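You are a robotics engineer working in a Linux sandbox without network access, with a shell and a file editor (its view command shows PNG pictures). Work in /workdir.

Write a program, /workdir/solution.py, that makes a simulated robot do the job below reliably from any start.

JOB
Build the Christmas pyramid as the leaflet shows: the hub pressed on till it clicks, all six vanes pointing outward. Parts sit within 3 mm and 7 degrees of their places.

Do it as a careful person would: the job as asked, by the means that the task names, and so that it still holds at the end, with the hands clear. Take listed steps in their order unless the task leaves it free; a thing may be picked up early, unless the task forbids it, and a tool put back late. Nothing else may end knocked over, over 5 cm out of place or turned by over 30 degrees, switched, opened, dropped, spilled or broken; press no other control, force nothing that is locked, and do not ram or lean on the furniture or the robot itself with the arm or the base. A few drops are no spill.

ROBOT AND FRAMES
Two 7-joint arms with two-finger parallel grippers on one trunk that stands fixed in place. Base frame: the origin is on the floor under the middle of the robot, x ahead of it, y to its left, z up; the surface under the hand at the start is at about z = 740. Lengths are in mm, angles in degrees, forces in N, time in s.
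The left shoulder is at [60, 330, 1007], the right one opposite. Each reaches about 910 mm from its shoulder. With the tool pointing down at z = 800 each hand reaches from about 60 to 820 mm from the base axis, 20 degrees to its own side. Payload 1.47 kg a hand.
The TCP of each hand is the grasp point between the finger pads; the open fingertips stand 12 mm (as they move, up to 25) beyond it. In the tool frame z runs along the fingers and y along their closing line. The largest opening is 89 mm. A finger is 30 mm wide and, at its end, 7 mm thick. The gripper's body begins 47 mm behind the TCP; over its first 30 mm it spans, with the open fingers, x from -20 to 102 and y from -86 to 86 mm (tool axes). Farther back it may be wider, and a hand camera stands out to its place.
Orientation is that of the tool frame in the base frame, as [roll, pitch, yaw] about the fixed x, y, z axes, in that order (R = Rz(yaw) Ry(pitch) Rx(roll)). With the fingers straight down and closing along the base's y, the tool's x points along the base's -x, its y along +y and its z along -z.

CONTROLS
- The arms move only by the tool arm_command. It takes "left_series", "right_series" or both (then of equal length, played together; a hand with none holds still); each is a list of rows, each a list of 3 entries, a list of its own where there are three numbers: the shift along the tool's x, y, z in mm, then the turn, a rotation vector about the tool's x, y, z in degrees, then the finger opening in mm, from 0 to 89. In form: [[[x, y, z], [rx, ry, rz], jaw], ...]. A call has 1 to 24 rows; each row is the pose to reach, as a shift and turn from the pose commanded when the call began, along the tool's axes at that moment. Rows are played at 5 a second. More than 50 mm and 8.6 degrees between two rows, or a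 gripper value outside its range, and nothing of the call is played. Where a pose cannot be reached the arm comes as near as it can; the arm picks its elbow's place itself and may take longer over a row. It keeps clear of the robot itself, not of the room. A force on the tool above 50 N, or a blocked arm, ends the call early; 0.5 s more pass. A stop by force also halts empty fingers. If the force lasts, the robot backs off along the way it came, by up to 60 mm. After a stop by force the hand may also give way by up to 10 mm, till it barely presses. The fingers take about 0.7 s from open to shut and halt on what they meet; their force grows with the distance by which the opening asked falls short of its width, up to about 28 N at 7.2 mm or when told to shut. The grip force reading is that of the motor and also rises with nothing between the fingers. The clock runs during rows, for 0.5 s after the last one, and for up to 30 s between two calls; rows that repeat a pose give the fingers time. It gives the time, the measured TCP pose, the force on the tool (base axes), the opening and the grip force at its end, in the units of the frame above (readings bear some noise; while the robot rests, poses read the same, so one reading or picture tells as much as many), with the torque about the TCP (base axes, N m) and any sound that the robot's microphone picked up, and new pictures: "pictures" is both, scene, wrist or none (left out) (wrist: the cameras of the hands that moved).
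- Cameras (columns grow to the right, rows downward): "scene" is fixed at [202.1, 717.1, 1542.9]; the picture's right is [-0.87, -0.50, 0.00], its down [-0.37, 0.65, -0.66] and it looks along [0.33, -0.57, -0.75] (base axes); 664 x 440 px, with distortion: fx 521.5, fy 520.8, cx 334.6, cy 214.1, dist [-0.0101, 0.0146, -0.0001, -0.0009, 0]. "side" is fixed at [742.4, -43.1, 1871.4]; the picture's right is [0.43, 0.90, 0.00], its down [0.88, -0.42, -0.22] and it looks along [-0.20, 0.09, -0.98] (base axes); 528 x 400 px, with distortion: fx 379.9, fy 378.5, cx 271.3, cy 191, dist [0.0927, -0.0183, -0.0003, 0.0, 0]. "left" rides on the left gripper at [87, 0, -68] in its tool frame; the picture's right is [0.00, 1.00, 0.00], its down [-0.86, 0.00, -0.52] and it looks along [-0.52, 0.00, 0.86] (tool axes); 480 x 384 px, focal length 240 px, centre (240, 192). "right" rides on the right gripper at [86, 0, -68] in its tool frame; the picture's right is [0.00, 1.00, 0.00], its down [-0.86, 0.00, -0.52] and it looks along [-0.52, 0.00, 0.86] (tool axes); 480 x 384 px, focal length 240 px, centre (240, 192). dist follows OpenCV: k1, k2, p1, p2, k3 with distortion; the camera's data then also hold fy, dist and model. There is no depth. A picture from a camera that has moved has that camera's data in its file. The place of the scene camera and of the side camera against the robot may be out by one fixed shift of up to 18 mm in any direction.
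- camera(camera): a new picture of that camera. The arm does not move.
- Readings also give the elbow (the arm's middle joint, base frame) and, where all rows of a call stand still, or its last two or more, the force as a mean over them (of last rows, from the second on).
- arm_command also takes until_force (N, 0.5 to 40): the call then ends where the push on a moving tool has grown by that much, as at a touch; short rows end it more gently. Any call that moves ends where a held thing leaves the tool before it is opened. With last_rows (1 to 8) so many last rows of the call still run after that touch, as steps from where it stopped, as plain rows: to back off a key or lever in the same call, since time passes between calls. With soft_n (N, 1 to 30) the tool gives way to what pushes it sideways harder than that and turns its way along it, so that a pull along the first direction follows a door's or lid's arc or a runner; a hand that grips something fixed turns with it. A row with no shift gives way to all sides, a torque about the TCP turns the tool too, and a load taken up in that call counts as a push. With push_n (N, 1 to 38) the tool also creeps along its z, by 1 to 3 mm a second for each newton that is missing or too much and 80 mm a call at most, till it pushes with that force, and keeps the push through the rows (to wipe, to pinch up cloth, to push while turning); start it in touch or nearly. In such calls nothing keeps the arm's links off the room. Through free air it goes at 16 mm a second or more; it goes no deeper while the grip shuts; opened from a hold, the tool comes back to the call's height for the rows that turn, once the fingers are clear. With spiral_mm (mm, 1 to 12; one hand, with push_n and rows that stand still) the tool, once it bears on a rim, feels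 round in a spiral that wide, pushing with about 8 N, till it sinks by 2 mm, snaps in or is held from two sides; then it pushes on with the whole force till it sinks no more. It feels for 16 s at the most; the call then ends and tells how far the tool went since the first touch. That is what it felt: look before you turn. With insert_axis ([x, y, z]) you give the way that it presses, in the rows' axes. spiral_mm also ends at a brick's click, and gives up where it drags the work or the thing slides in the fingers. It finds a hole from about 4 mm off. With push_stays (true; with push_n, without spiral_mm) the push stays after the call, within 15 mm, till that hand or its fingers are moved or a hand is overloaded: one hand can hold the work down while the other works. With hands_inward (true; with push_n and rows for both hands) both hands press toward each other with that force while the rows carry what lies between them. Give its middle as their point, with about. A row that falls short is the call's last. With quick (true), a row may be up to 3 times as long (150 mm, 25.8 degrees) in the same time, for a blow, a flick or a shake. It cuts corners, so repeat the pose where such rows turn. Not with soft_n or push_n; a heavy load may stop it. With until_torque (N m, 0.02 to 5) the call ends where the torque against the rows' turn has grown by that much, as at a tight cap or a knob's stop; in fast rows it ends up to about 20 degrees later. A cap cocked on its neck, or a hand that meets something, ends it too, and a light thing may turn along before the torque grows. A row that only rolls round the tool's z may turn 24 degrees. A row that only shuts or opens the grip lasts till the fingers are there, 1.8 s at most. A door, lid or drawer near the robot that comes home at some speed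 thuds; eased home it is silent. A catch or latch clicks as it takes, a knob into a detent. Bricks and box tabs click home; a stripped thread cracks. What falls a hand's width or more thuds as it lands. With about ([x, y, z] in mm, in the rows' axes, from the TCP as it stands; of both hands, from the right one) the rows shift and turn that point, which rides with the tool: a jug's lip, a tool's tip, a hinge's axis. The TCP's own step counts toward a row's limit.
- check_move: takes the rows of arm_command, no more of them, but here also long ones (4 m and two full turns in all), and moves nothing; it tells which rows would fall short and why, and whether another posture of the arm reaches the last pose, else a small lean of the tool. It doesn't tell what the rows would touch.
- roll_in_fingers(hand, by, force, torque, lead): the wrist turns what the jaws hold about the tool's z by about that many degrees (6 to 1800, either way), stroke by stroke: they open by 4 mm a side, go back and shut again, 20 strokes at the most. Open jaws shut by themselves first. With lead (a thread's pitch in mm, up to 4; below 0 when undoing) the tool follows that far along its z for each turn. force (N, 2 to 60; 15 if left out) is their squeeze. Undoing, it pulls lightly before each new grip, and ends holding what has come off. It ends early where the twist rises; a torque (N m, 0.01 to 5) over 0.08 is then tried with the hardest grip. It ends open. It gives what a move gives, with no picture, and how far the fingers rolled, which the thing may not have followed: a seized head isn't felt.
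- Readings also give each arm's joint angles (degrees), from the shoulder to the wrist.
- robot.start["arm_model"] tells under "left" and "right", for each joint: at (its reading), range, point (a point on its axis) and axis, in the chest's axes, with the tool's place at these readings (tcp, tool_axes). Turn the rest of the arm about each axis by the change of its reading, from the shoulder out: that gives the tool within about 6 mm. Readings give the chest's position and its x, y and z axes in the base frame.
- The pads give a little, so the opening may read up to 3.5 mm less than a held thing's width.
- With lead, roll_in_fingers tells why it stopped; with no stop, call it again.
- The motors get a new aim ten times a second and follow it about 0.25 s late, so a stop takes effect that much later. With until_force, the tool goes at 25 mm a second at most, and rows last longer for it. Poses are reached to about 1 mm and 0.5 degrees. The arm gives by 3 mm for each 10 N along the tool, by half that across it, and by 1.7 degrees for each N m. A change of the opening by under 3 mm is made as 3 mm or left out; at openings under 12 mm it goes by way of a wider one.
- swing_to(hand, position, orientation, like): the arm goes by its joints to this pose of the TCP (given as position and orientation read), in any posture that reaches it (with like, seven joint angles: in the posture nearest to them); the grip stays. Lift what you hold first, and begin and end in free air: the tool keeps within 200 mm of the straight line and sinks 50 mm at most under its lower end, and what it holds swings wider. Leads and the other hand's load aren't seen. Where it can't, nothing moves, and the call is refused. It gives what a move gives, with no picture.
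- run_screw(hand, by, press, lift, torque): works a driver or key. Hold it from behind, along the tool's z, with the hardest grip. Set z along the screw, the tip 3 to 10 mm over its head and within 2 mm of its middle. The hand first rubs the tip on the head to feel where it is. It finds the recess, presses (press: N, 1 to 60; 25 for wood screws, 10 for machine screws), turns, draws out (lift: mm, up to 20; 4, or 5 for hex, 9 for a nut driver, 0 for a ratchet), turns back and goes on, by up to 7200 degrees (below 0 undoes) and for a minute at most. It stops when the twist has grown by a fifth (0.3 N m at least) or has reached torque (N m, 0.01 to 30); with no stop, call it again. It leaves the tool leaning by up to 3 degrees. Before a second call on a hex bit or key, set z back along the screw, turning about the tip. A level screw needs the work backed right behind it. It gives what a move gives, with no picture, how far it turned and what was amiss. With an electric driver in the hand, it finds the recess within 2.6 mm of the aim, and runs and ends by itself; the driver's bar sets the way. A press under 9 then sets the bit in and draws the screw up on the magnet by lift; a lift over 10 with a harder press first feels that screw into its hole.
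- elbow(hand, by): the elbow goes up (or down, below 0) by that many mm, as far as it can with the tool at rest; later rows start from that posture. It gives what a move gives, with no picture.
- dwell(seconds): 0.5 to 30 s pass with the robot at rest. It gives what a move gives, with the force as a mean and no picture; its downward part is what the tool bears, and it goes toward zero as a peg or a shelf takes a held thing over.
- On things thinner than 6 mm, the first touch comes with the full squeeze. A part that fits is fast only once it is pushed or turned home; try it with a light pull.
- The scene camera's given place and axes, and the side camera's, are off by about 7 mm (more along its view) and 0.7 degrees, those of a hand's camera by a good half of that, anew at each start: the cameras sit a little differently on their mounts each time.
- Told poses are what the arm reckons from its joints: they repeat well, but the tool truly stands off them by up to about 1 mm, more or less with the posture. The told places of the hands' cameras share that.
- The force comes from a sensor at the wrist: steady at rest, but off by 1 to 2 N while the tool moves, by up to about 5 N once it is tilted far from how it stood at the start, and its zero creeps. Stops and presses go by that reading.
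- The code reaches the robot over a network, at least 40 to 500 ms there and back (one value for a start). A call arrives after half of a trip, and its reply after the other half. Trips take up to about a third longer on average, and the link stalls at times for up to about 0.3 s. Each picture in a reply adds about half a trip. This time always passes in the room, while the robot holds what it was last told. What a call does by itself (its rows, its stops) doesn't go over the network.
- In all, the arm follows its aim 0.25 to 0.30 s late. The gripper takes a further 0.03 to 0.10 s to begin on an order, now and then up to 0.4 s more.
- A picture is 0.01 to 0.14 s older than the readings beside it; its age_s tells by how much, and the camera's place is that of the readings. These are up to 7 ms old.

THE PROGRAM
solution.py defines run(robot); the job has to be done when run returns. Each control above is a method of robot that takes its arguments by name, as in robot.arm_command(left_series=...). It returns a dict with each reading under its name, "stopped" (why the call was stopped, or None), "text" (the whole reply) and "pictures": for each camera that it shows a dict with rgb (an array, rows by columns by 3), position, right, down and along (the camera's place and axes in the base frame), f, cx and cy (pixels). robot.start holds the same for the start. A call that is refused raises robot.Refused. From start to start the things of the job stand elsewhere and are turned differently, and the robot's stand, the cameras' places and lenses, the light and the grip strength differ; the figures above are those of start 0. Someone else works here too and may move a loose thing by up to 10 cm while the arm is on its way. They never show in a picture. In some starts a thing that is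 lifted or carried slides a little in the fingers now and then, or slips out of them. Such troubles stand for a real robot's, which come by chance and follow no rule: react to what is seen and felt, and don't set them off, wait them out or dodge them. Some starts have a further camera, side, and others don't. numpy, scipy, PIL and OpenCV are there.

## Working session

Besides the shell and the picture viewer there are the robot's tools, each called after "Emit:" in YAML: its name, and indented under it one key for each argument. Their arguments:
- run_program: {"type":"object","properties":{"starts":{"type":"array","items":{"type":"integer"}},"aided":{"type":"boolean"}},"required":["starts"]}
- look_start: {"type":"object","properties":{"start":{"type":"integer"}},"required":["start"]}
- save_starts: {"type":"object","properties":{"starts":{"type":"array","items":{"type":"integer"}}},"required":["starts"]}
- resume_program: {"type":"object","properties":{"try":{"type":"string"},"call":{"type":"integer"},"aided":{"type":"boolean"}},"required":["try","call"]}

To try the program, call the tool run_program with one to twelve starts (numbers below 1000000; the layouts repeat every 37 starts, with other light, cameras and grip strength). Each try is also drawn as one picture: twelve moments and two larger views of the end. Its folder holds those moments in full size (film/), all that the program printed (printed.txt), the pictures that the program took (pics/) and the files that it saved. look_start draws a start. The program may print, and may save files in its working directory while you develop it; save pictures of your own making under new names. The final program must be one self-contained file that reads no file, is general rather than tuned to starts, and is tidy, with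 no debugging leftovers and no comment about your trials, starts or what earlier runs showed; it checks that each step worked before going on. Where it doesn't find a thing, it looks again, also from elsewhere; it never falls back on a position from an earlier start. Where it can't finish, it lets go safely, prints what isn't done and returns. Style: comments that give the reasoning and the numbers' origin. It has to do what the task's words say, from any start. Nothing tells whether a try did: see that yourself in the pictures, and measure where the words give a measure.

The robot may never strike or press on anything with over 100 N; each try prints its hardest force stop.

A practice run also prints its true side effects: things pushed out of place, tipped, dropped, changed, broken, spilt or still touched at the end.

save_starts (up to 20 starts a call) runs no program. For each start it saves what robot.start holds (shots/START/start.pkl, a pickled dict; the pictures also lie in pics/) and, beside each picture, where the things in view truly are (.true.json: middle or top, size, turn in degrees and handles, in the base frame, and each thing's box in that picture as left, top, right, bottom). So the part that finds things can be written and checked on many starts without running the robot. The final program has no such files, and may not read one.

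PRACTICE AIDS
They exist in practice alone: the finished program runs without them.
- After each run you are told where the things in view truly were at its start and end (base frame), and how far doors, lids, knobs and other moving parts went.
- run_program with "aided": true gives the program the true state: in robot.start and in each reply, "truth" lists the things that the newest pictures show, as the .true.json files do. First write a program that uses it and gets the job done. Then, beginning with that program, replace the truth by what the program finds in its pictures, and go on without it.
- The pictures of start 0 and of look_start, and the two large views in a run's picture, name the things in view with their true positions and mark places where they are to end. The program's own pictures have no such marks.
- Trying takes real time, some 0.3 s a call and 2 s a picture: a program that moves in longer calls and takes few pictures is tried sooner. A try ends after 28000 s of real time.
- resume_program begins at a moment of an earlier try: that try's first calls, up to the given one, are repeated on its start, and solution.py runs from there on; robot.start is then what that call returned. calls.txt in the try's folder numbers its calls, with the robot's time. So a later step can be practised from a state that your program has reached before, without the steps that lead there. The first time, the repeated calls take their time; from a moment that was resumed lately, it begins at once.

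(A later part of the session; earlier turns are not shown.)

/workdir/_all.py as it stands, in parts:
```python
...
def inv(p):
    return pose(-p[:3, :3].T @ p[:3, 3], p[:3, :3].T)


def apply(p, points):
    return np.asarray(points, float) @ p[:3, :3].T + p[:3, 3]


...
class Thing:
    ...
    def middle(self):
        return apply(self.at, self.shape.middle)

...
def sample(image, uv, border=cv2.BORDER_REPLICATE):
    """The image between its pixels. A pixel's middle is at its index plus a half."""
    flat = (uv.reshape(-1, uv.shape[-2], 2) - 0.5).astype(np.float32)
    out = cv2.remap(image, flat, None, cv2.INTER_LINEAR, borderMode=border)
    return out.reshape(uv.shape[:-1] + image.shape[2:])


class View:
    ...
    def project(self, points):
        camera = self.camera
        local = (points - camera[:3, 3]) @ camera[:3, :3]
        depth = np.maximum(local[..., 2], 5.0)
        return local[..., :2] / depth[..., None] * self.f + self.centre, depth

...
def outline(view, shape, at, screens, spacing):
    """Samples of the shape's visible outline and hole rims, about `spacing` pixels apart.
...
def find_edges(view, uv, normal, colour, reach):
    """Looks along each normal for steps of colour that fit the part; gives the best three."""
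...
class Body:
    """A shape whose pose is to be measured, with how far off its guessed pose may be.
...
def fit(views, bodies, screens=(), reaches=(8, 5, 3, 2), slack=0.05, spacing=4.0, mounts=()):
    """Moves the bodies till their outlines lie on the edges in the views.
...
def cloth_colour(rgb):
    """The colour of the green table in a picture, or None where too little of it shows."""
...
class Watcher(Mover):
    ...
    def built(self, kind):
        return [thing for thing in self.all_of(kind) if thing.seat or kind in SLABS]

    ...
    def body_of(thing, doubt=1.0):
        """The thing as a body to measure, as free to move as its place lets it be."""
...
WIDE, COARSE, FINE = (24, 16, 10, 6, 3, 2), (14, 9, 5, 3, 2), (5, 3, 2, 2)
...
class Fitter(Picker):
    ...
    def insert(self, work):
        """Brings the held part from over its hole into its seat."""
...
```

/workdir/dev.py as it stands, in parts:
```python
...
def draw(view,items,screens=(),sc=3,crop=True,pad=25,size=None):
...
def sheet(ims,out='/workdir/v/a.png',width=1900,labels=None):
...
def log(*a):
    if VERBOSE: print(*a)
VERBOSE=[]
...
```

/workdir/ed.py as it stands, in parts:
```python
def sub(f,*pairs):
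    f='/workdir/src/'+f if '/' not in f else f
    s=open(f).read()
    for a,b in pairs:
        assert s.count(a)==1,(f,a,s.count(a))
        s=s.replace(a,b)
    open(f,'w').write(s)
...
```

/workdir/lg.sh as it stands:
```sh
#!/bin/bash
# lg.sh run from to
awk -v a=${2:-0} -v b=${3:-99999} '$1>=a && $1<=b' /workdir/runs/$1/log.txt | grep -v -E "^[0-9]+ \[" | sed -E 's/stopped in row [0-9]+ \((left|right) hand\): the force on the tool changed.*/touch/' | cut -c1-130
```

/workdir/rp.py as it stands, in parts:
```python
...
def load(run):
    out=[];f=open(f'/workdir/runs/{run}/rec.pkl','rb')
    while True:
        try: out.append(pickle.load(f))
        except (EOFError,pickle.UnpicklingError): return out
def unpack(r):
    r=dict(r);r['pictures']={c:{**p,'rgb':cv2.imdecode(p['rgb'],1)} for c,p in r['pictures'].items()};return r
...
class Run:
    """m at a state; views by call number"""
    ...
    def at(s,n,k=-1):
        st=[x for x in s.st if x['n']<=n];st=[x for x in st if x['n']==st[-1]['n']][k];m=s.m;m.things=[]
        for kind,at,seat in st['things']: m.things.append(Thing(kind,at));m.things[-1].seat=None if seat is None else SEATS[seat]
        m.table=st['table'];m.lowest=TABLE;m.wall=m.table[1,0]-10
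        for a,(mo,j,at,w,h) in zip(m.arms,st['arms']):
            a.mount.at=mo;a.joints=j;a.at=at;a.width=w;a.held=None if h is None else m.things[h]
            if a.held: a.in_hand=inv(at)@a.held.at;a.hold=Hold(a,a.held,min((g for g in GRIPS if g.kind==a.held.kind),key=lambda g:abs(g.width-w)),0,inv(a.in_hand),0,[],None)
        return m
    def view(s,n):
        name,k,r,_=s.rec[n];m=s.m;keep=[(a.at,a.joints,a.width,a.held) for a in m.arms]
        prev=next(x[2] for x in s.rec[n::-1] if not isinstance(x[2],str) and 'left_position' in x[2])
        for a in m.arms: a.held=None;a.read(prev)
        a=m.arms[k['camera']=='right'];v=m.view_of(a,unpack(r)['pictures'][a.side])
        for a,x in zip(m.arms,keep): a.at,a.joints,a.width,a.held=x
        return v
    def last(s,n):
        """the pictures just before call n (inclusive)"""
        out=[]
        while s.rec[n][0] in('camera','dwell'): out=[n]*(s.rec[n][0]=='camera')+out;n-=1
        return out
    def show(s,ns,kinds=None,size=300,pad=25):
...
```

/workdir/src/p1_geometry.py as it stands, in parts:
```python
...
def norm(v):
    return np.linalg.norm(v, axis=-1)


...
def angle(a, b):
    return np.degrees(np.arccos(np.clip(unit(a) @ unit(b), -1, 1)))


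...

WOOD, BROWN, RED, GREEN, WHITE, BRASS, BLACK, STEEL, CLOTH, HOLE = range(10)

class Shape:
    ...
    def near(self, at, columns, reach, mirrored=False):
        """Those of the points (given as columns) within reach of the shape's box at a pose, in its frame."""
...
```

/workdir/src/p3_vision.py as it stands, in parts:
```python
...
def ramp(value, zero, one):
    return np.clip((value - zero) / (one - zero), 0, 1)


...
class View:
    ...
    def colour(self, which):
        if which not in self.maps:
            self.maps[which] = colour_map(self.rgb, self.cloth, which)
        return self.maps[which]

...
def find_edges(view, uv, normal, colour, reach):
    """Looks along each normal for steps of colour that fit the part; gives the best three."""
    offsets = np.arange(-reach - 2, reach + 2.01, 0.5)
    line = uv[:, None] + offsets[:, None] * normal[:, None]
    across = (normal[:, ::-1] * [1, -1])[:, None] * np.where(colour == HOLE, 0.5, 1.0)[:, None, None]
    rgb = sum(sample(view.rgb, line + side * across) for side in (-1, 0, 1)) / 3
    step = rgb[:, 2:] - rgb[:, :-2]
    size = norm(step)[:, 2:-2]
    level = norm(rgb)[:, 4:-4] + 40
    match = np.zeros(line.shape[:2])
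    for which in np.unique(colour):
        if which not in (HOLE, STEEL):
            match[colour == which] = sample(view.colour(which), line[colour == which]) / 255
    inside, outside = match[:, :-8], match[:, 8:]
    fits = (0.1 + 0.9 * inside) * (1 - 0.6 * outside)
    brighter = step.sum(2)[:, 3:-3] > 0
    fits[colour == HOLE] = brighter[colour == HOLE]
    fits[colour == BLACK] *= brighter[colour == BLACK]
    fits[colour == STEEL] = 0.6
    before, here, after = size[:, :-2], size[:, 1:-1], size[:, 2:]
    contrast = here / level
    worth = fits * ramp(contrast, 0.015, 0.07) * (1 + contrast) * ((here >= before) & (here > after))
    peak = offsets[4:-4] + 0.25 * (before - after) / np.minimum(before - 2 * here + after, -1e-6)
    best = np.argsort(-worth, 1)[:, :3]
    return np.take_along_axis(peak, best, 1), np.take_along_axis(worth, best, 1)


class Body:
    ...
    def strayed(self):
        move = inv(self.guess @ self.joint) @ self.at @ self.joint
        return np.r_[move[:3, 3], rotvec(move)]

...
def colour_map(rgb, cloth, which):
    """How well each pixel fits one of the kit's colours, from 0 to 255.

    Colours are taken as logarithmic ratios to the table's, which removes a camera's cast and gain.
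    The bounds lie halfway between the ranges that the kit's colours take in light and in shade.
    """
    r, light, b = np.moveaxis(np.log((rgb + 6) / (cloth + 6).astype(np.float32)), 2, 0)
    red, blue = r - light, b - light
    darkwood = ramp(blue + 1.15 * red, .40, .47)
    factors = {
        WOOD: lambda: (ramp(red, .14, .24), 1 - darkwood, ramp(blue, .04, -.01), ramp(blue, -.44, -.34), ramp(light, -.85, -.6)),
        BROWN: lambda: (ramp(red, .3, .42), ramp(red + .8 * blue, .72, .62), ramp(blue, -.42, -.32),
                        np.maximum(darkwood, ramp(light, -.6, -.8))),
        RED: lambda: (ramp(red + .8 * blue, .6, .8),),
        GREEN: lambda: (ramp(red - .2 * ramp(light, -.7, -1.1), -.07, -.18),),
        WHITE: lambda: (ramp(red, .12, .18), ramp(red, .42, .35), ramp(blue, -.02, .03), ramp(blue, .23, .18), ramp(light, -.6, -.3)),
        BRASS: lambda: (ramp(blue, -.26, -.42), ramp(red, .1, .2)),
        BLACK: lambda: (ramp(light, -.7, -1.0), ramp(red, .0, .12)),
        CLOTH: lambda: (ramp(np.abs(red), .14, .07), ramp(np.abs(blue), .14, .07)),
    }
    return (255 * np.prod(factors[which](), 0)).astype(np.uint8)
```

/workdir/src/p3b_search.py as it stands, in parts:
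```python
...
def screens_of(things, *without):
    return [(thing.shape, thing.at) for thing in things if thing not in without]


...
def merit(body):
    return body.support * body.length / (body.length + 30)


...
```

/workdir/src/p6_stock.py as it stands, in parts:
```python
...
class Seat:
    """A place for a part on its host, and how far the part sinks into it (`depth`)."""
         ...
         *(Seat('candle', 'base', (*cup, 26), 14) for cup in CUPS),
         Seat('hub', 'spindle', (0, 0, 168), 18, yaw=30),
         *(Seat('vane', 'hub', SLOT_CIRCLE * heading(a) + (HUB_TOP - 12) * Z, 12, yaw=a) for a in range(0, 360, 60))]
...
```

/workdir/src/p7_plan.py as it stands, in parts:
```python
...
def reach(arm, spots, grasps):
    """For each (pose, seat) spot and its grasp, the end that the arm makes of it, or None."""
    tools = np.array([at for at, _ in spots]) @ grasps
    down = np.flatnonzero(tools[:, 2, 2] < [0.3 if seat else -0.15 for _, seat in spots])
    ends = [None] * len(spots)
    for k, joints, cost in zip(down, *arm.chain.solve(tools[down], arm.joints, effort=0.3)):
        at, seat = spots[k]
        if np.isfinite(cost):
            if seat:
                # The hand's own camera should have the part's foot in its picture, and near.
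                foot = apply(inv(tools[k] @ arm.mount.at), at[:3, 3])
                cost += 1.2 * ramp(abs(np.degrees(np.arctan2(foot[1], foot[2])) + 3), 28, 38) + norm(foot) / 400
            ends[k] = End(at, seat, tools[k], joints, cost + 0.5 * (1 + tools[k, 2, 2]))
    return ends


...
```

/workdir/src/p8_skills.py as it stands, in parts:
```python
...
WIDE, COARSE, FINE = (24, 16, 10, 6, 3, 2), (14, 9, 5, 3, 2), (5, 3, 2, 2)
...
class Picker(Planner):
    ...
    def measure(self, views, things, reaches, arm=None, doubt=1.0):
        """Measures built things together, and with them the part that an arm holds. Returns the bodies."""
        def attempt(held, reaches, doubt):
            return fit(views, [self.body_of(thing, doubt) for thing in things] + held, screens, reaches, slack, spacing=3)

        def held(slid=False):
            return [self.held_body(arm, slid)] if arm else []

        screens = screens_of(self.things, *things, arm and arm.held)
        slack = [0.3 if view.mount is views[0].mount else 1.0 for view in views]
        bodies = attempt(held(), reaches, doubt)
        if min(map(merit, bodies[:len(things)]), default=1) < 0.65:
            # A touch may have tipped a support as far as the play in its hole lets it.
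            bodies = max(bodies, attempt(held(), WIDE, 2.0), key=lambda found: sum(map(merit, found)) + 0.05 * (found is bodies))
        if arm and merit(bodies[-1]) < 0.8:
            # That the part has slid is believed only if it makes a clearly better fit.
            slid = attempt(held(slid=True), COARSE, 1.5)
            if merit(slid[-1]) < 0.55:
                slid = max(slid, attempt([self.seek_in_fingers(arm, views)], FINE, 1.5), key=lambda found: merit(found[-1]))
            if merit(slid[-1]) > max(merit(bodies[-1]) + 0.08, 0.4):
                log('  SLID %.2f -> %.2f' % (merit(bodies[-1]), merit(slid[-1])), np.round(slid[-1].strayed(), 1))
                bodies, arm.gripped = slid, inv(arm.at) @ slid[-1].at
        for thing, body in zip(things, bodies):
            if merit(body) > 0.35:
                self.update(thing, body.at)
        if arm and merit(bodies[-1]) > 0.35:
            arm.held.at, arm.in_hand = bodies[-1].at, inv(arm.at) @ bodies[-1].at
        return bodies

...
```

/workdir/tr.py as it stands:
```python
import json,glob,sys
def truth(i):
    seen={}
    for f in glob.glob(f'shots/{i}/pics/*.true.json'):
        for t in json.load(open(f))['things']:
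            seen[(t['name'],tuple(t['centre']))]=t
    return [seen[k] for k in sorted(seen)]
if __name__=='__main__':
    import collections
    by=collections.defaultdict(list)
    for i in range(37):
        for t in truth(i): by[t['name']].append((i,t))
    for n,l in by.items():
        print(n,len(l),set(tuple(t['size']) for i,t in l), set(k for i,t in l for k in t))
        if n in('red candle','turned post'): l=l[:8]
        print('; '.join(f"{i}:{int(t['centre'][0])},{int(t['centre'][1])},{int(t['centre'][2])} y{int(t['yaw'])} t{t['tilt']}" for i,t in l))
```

View /workdir/v/a.png

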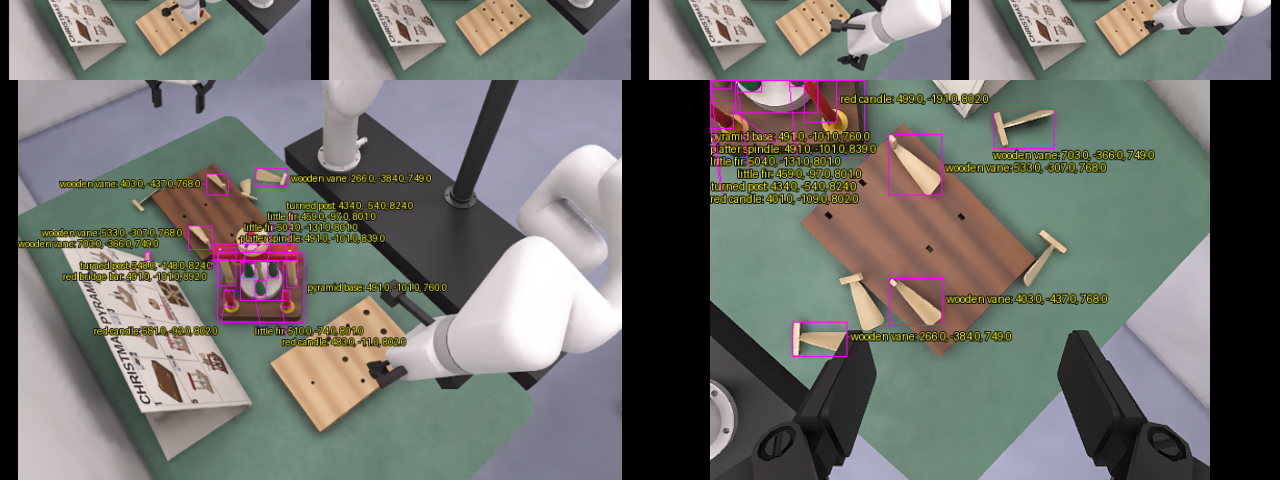

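```bash
cd /workdir && export OMP_NUM_THREADS=1 OPENBLAS_NUM_THREADS=1 && cat > /tmp/f1.py <<'E'
import sys; sys.path.insert(0,'/workdir')
from rp import *
for run,n0,n in (('013_start9',594,600),('013_start4',580,586),('014_start2',632,655),('014_start5',697,718)):
    R=Run(run);m=R.at(n0);hub=[t for t in m.things if t.kind=='hub'][0];at=hub.at.copy();sp=m.built('spindle')[0].at
    m=R.at(n);V=[R.view(c) for c in R.last(n)];S=m.built('spindle')+m.built('bar')
    b=fit(V,[Body(hub.shape,at,(2,2,3,2,2,8)),*[m.body_of(t) for t in S]],(),COARSE,slack=1,spacing=3)
    print(run,'first touch',apply(inv(sp),at[:3,3]),'after',apply(inv(b[1].at),b[0].at[:3,3]),'over bar',b[0].at[2,3]-b[2].at[2,3],[round(merit(x),2) for x in b])
E
python /tmp/f1.py; ./lg.sh 014_start7 100 166 | grep -v "line_up\|touch" | cut -c1-110;  ./lg.sh 014_start5 137 145 | cut -c1-110
```

```text
013_start9 first touch [  1.39   0.93 177.37] after [  1.97   0.72 176.11] over bar 38.29626752311424 [np.float64(0.91), np.float64(0.69), np.float64(0.86)]
013_start4 first touch [ -0.56  -0.86 177.84] after [ -0.44  -0.34 176.66] over bar 38.18832824915637 [np.float64(0.88), np.float64(0.75), np.float64(0.75)]
014_start2 first touch [ -0.85  -0.18 176.16] after [  1.59  -1.27 174.19] over bar 38.57169772763643 [np.float64(0.91), np.float64(0.63), np.float64(0.71)]
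014_start5 first touch [  0.52   0.82 177.23] after [  0.9   -1.25 175.31] over bar 38.109674404330804 [np.float64(0.96), np.float64(0.66), np.float64(0.84)]
100 held merit 0.81 [ 0.2 0.1 -0.3 -0.1 0.5 -0. ] width 20.8
100 deliver 1.2 lw21l15t15(0.0,0.0)-lw21l15t15(0.0,1.2)
103 host [0.94] [-0.2 0.4 0.5 -0. 0.1 0.2] eye [-198. 72. 104.]
103 review base support 0.86 length 1286
112 peeks 2
116 work [0.95 0.66] unsure 0.37 0.11 slip [ 0.1 -0. -0.5 0.1 0.2 0. ] h 30.2
121 work [0.95 0.65] unsure 0.34 0.09 slip [ 0.1 -0. -0.4 0. 0.3 0. ] h 17.8
124 lower to -2.0 got -0.4 [0.4 0.3 3. ]
127 work [0.6 0.68] unsure 0.60 0.12 slip [-0.3 -0. -0.3 -0. -0.1 -0. ] h -1.4
132 seated merit 0.51 [-0.7 -0.8 -1.5] [0.6 0.5 0. ]
132 fir t=181 cpu 30 2.3 lw21l-30t30(0.9,0.2)-lw21l-30t29(0.9,1.2) [605. 260. 769.] tilt 0
137 confirm fir merit 0.83 moved 0.7
137 review light board support 0.92 length 530
141 confirm fir merit 0.77 moved 0.2
144 reach_in short 1.1 [0.1 0.3 0.2]
145 pinch width 20.8 of 20.6 [0.1 0.2 0.1]
149 held merit 0.78 [ 0. 0.1 -0.5 0.2 0.1 -0.1] width 20.8
149 deliver 0.6 lw21l-30t30(0.0,0.0)-lw21l-30t29(0.0,0.6)
161 work [0.95 0.77] unsure 0.45 0.17 slip [-0. 0.1 -0. 0.5 -0.6 -0.2] h 30.1
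166 SLID 0.70 -> 0.85 [ 1.5 0.1 -2. 0.6 -7.7 -0.4]
166 work [0.94 0.85] unsure 0.30 0.19 slip [ 1.5 0.1 -2. 0.6 -7.7 -0.4] h 19.0
166 MISHAP the fir has slid in the fingers
137 seated merit 0.76 [-0.4 -0.4 -0. ] [-0.4 0.7 0. ]
137 fir t=201 cpu 36 2.5 lw21l15t15(1.0,0.4)-lw21l15t13(1.0,1.1) [623. 270. 781.] tilt 0
142 confirm fir merit 0.43 moved 0.9
142 review light board support 1.00 length 484
145 confirm fir merit 0.35 moved 0.9
145 MISHAP the fir is not where it was
145 search ['fir']
```

```bash
cd /workdir && export OMP_NUM_THREADS=1 OPENBLAS_NUM_THREADS=1 && ./lg.sh 014_start7 167 262 | grep -v "line_up\|touch\|review" | cut -c1-100; cat > /tmp/s1.py <<'E'
import sys; sys.path.insert(0,'/workdir')
from rp import *
R=Run('014_start7')
ims,lab=R.show([149,161,166,228],size=260,pad=25)
R=Run('014_start5');a,b=R.show([142,145],kinds=['fir'],size=260,pad=15)
m=R.at(142);T=[t for t in m.things if t.kind=='fir' and abs(t.middle[1]-270)<5]
ims+=[draw(R.view(n),[(T[0].shape,T[0].at)],screens_of(m.things,*T),size=260) for n in (142,145)]
sheet(ims,labels=lab+[142,145],width=1900)
E
python /tmp/s1.py
```

```text
170 held merit 0.77 [ 0.1 -0. -0. 0. 0.1 0. ] width 20.8
170 deliver None
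170 lay_down at [ 418. -141. 742.]
175 held merit 0.86 [ 0.1 -0. -0.1 -0.1 -0.1 0.1] width 20.8
179 MISHAP the fir could not be brought to a seat as it was held
179 fir t=261 cpu 49 2.2 lw21l15t15(1.0,0.1)-lw21l15t13(1.0,1.1) [ 418. -140. 778.] tilt 0
183 confirm fir merit 0.02 moved 2.0
183 MISHAP the fir is not where it was
183 search ['fir']
196 found; missing []
196 fir t=288 cpu 56 2.8 lw21l60t60(0.9,0.7)-lw21l60t59(0.9,1.1) [422. 470. 769.] tilt 0
201 confirm fir merit 0.85 moved 1.7
204 confirm fir merit 0.81 moved 1.1
207 reach_in short 0.5 [-0.1 0.2 0. ]
208 pinch width 20.8 of 20.6 [-0. 0.1 0.1]
212 held merit 0.60 [ 0.3 -0.1 -0. -0.1 -0.7 -0.1] width 20.8
212 deliver 1.3 lw21l60t60(0.0,0.0)-lw21l60t60(0.0,1.3)
213 refused left [ -60. 29. 16. 114. 34. 85. -149.] [ 83. 12. -36. 87. -49. 105. 105.]
221 peeks 1
224 work [0.94 0.5 ] unsure 0.54 0.19 slip [ 0.1 0. -0.2 -0. -0.8 -0. ] h 30.3
228 SLID 0.46 -> 0.71 [-9.2 -0. 4.4 0.2 11.6 0.6]
228 work [0.94 0.71] unsure 1.09 0.17 slip [-9.2 -0. 4.4 0.2 11.6 0.6] h 8.5
228 MISHAP the fir has slid in the fingers
232 held merit 0.61 [-0.1 -0.1 0.1 0.1 0.1 0.1] width 20.8
232 deliver 0.7 lw21l60t60(0.0,0.0)-lw21l60t48(0.0,0.7)
238 peeks 1
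241 work [0.91 0.71] unsure 0.54 0.18 slip [-0.2 -0. 0.2 0.1 0.1 0.1] h 29.5
245 work [0.91 0.65] unsure 0.55 0.13 slip [-0.2 -0. 0.1 0.1 0.1 0.1] h 18.4
248 lower to -2.0 got -2.5 [-0.3 0.6 0.5]
250 work [0.93 0.75] unsure 0.54 0.15 slip [-0.1 0. 0.1 0. 0.1 0. ] h -1.6
254 seated merit 0.45 [-16.1 -8. 2.4] [ 4.7 -0.9 0. ]
262 seated merit 0.36 [-16.3 -7.9 5.9] [ 4.8 0.7 -0. ]
262 MISHAP the fir is not in its seat
262 search ['fir']
```

View /workdir/v/a.png

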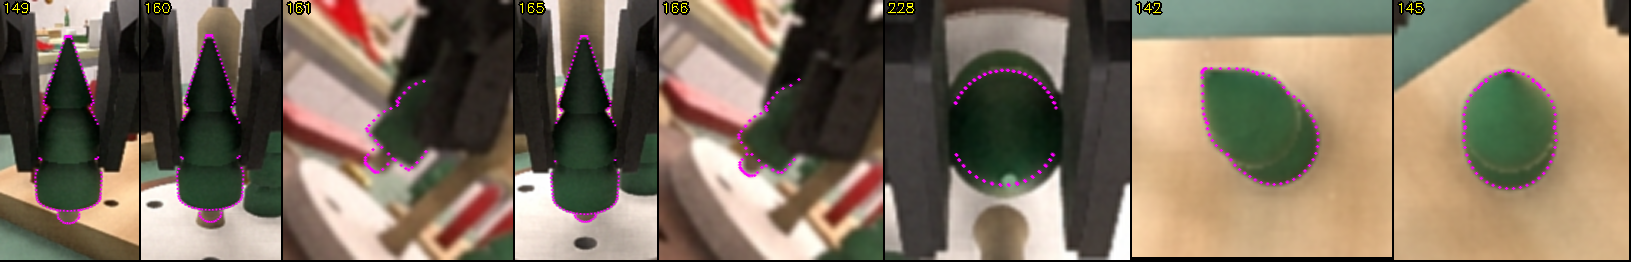

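```bash
cd /workdir && export OMP_NUM_THREADS=1 OPENBLAS_NUM_THREADS=1 && cat > /tmp/f1.py <<'E'
import sys; sys.path.insert(0,'/workdir')
from rp import *
for run in ('014_start5','014_start7'):
    rec=load(run);o=[]
    for n,(name,k,r,_) in enumerate(rec[:235]):
        if name=='camera' and k['camera']=='left':
            im=unpack(r)['pictures']['left']['rgb'];c=cloth_colour(im);h=im[-8:,200:280].reshape(-1,3).mean(0)
            o.append('%d:%s/%d'%(n,'-' if c is None else ','.join('%d'%x for x in c),h[1]))
    print(run,' '.join(o[2:]))
E
python /tmp/f1.py
```

```text
014_start5 8:141,181,162/235 12:148,187,168/154 15:132,170,152/36 18:137,176,157/156 21:147,187,168/205 37:147,185,167/134 41:149,188,171/212 49:144,182,164/188 58:118,154,134/189 61:138,179,158/209 65:125,163,142/196 70:119,156,136/203 76:125,162,142/199 81:123,161,141/234 104:129,166,148/158 113:118,152,134/254 121:115,149,130/250 126:114,148,130/250 132:107,139,122/236 137:118,152,134/253 142:133,168,152/162 145:130,166,149/165 149:145,185,166/223 152:142,178,161/159 155:148,191,171/133 158:141,181,162/232 162:133,168,152/79 165:133,175,155/248 173:122,162,143/231 182:124,159,141/217 187:136,175,154/231 193:117,150,132/175 198:131,169,148/245 204:140,175,159/127 208:145,183,165/198 213:147,185,167/129 216:134,174,155/145 219:156,196,177/155 227:145,188,167/226 231:135,169,152/217
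014_start7 8:118,146,126/134 12:124,153,132/93 15:120,148,128/152 18:127,156,135/147 21:129,160,138/158 37:129,161,138/210 40:120,150,129/207 48:128,158,136/172 57:118,146,125/162 60:113,142,120/155 64:112,140,118/153 69:121,151,129/165 76:119,147,125/160 81:117,146,124/204 88:112,140,119/198 92:110,135,116/135 100:116,142,122/133 108:123,156,132/188 111:114,144,122/153 115:120,152,128/132 120:116,147,124/141 126:118,149,126/148 131:125,158,133/176 137:115,144,123/155 141:113,139,119/170 149:119,146,126/184 160:113,141,120/189 165:123,151,129/203 170:122,152,129/205 175:116,146,124/195 183:108,137,117/139 193:110,139,118/110 201:128,157,135/165 204:115,142,122/116 212:122,153,130/120 220:130,160,138/105 224:119,147,126/72 228:128,157,136/64 232:124,153,132/89
```

```bash
cd /workdir && export OMP_NUM_THREADS=1 OPENBLAS_NUM_THREADS=1 && cat > /tmp/f1.py <<'E'
import sys; sys.path.insert(0,'/workdir')
from rp import *
for run,n,ns in (('014_start5',145,145),('014_start7',224,224)):
    R=Run(run);m=R.at(ns);v=R.view(n);T=[t for t in m.things if t.kind=='fir' and (abs(t.middle[1]-270)<5 or t.middle[2]>820)][0]
    p,nr,c,w=outline(v,T.shape,T.at,screens_of(m.things,T),14);uv=v.project(apply(T.at,p))[0]
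    pl,wo=find_edges(v,uv,nr,c,3)
    for k in range(0,len(p),max(1,len(p)//4)):
        line=uv[k]+np.array([-6,-4,-2,0,2])[:,None]*nr[k];rgb=sample(v.rgb,line[None])[0];l=np.log((rgb+6)/(v.cloth+6))
        print(c[k],'red',l[:,0]-l[:,1],'light',l[:,1],'edge %.1f %.2f'%(pl[k,0],wo[k,0]))
E
python /tmp/f1.py
```

```text
Traceback (most recent call last):
  File "/tmp/f1.py", line 4, in <module>
    R=Run(run);m=R.at(ns);v=R.view(n);T=[t for t in m.things if t.kind=='fir' and (abs(t.middle[1]-270)<5 or t.middle[2]>820)][0]
                                        ~~~~~~~~~~~~~~~~~~~~~~~~~~~~~~~~~~~~~~~~~~~~~~~~~~~~~~~~~~~~~~~~~~~~~~~~~~~~~~~~~~~~~~^^^
IndexError: list index out of range
```

```bash
cd /workdir && export OMP_NUM_THREADS=1 OPENBLAS_NUM_THREADS=1 && sed -i "s/145,145/145,142/; s/t.middle\[2\]>820/t is m.arms[0].held/" /tmp/f1.py && python /tmp/f1.py
```

```text
3 red [ 0.07 -0.04  0.01  0.27  0.38] light [-0.59 -0.74 -0.75 -0.55 -0.19] edge 0.4 0.13
3 red [-0.07  0.02 -0.01  0.25  0.41] light [-0.52 -0.48 -0.56 -0.39 -0.14] edge 0.3 0.12
3 red [-0.05  0.04  0.14  0.3   0.41] light [-0.47 -0.41 -0.34 -0.15 -0.07] edge -0.4 0.11
3 red [-0.35 -0.34 -0.2   0.19  0.38] light [-0.34 -0.33 -0.31 -0.07  0.14] edge 0.1 1.20
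3 red [-0.13  0.02  0.07  0.24  0.26] light [-1.35 -1.03 -1.04 -0.15  0.3 ] edge -2.5 0.83
3 red [-0.    0.07  0.04  0.23  0.26] light [-1.16 -0.79 -0.96 -0.28  0.34] edge 0.2 0.50
3 red [-0.15  0.02  0.15  0.24  0.25] light [-0.95 -0.87 -0.82 -0.27  0.44] edge 0.4 0.15
3 red [-0.29 -0.22 -0.11  0.21  0.25] light [-1.23 -1.16 -1.2  -0.49  0.25] edge 0.3 1.42
3 red [-0.21 -0.    0.1   0.21  0.28] light [-0.79 -0.56 -0.44 -0.14  0.07] edge 0.3 0.13
```

```bash
cd /workdir && export OMP_NUM_THREADS=1 OPENBLAS_NUM_THREADS=1 && python - <<'E'
from ed import *
sub('p1_geometry.py',("WOOD, BROWN, RED, GREEN, WHITE, BRASS, BLACK, STEEL, CLOTH, HOLE = range(10)","WOOD, BROWN, RED, GREEN, SHEEN, WHITE, BRASS, BLACK, STEEL, CLOTH, HOLE = range(11)"))
sub('p3_vision.py',
("        WHITE: lambda: (ramp(red, .12, .18)","        SHEEN: lambda: (ramp(red, .22, .13), ramp(light, -.15, -.35)),\n        WHITE: lambda: (ramp(red, .12, .18)"),
("    fits[colour == STEEL] = 0.6\n","""    fits[colour == STEEL] = 0.6
    if GREEN in colour:
        # The firs' paint mirrors a bright ground, so that toward their outline they are merely dark.
        green = colour == GREEN
        fits[green] = np.maximum(fits[green], 0.6 * brighter[green] * sample(view.colour(SHEEN), line[green])[:, :-8] / 255)
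"""))
sub('p6_stock.py',("Seat('hub', 'spindle', (0, 0, 168), 18, yaw=30)","Seat('hub', 'spindle', (0, 0, 176.3), 9.7, yaw=30)"))
sub('p7_plan.py',("""                cost += 1.2 * ramp(abs(np.degrees(np.arctan2(foot[1], foot[2])) + 3), 28, 38) + norm(foot) / 400
""","""                cost += 1.2 * ramp(abs(np.degrees(np.arctan2(foot[1], foot[2])) + 3), 28, 38) + norm(foot) / 400
                # Seen end on, a part shows little of how it is held.
                cost += ramp(angle((tools[k] @ arm.mount.at)[:3, 3] - at[:3, 3], Z), 25, 10)
"""),
("# The hand's own camera should have the part's foot in its picture, and near.","# The hand's own camera should have the part's foot in its picture, and near."))
sub('p8_skills.py',("max(merit(bodies[-1]) + 0.08, 0.4)","max(merit(bodies[-1]) + 0.17, 0.5)"),
("if arm and merit(bodies[-1]) < 0.8:","if arm and merit(bodies[-1]) < 0.7:"))
E
cat > /tmp/r2.py <<'E'
import sys; sys.path.insert(0,'/workdir')
from rp import *
import dev; dev.VERBOSE.append(1)
R=Run('014_start5');m=R.at(142);T=[t for t in m.things if t.kind=='fir' and abs(t.middle[1]-270)<5][0]
for n in (142,145): print(merit(fit([R.view(n)],[m.body_of(T)],screens_of(m.things,T),FINE,spacing=3)[0]))
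R=Run('014_start7')
for n0,n in ((149,161),(149,166),(212,212),(212,224),(212,228)):
    m=R.at(n0);a=[x for x in m.arms if x.held][0];ih=a.in_hand
    m=R.at(n);a.in_hand=a.gripped=ih;a.held.at=a.at@ih
    V=[R.view(c) for c in R.last(n)]
    b=m.measure(V,m.built('spindle') if n!=n0 else [],FINE,a)
    print(n,len(V),np.round([merit(x) for x in b],2),np.round(b[-1].strayed(),1))
E
python /tmp/r2.py | grep -v touch; ./mk.sh
```

```text
0.8173562787995469
0.8072291355730452
161 2 [0.95 0.77] [ 0.   0.1  0.3  0.3 -0.8 -0.1]
166 2 [0.94 0.74] [ 0.1  0.   0.3  0.4 -0.6 -0.2]
212 1 [0.76] [ 0.2  0.  -0.  -0.  -0.2 -0. ]
224 1 [0.91 0.68] [ 0.   0.1 -0.1  0.  -0.4  0. ]
228 1 [0.92 0.71] [ 0.   0.1 -0.1  0.  -0.4  0. ]
```

```bash
cd /workdir && ls && wc -l src/*.py solution.py && cat mk.sh ov.sh lg.sh
```

```text
__pycache__
_all.py
cal.py
cal2.py
calib.pkl
calib2.pkl
calib3.pkl
data.py
dev.py
ed.py
fake.py
fing.py
kin0.py
lg.sh
lib0.py
mk.sh
mont.py
od.py
ov.sh
pics
rec.py
rect.py
redo.py
rp.py
runs
shots
solution.py
src
start0
sw.py
t1.py
t2.py
t3.py
t4.py
t5.py
tr.py
tune.py
v
worlds
x_meet.py
x_orbit.py
x_survey.py
    19 src/p0_head.py
   208 src/p1_geometry.py
   122 src/p2_models.py
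   297 src/p3_vision.py
   252 src/p3b_search.py
   223 src/p4_arm.py
   252 src/p5_motion.py
   273 src/p6_stock.py
   436 src/p7_plan.py
   540 src/p8_skills.py
  2661 solution.py
  5283 total
#!/bin/bash
# usage: mk.sh [extra.py ...]  -> solution.py with the recorder
cd /workdir; cat src/p*.py "$@" rec.py > solution.py; python -m py_compile solution.py
#!/bin/bash
# overview of a run: steps and mishaps
for r in "$@"; do echo "== $r"; grep -E "^[0-9]+ (spindle|fir|post|bar|candle|hub|vane) t=|MISHAP|SLID|lower to|lay_down|seated merit" runs/$r/log.txt | sed -E 's/^([0-9]+) (spindle|fir|post|bar|candle|hub|vane) t=.*(=>).*/\1:\2=>/; s/^([0-9]+) (spindle|fir|post|bar|candle|hub|vane) t=.*/\1:\2/; s/.*lower to.*/./; s/.*SLID.*/S/; s/.*seated merit ([0-9.]+).*/(\1)/; s/^([0-9]+) MISHAP (the )?/\1![/; s/(\![^|]*)$/\1]/; s/.*lay_down.*/LAY/' | tr '\n' ' ' | sed -E 's/\. /./g' | cut -c1-${W:-700}; echo; done
#!/bin/bash
# lg.sh run from to
awk -v a=${2:-0} -v b=${3:-99999} '$1>=a && $1<=b' /workdir/runs/$1/log.txt | grep -v -E "^[0-9]+ \[" | sed -E 's/stopped in row [0-9]+ \((left|right) hand\): the force on the tool changed.*/touch/' | cut -c1-130
```

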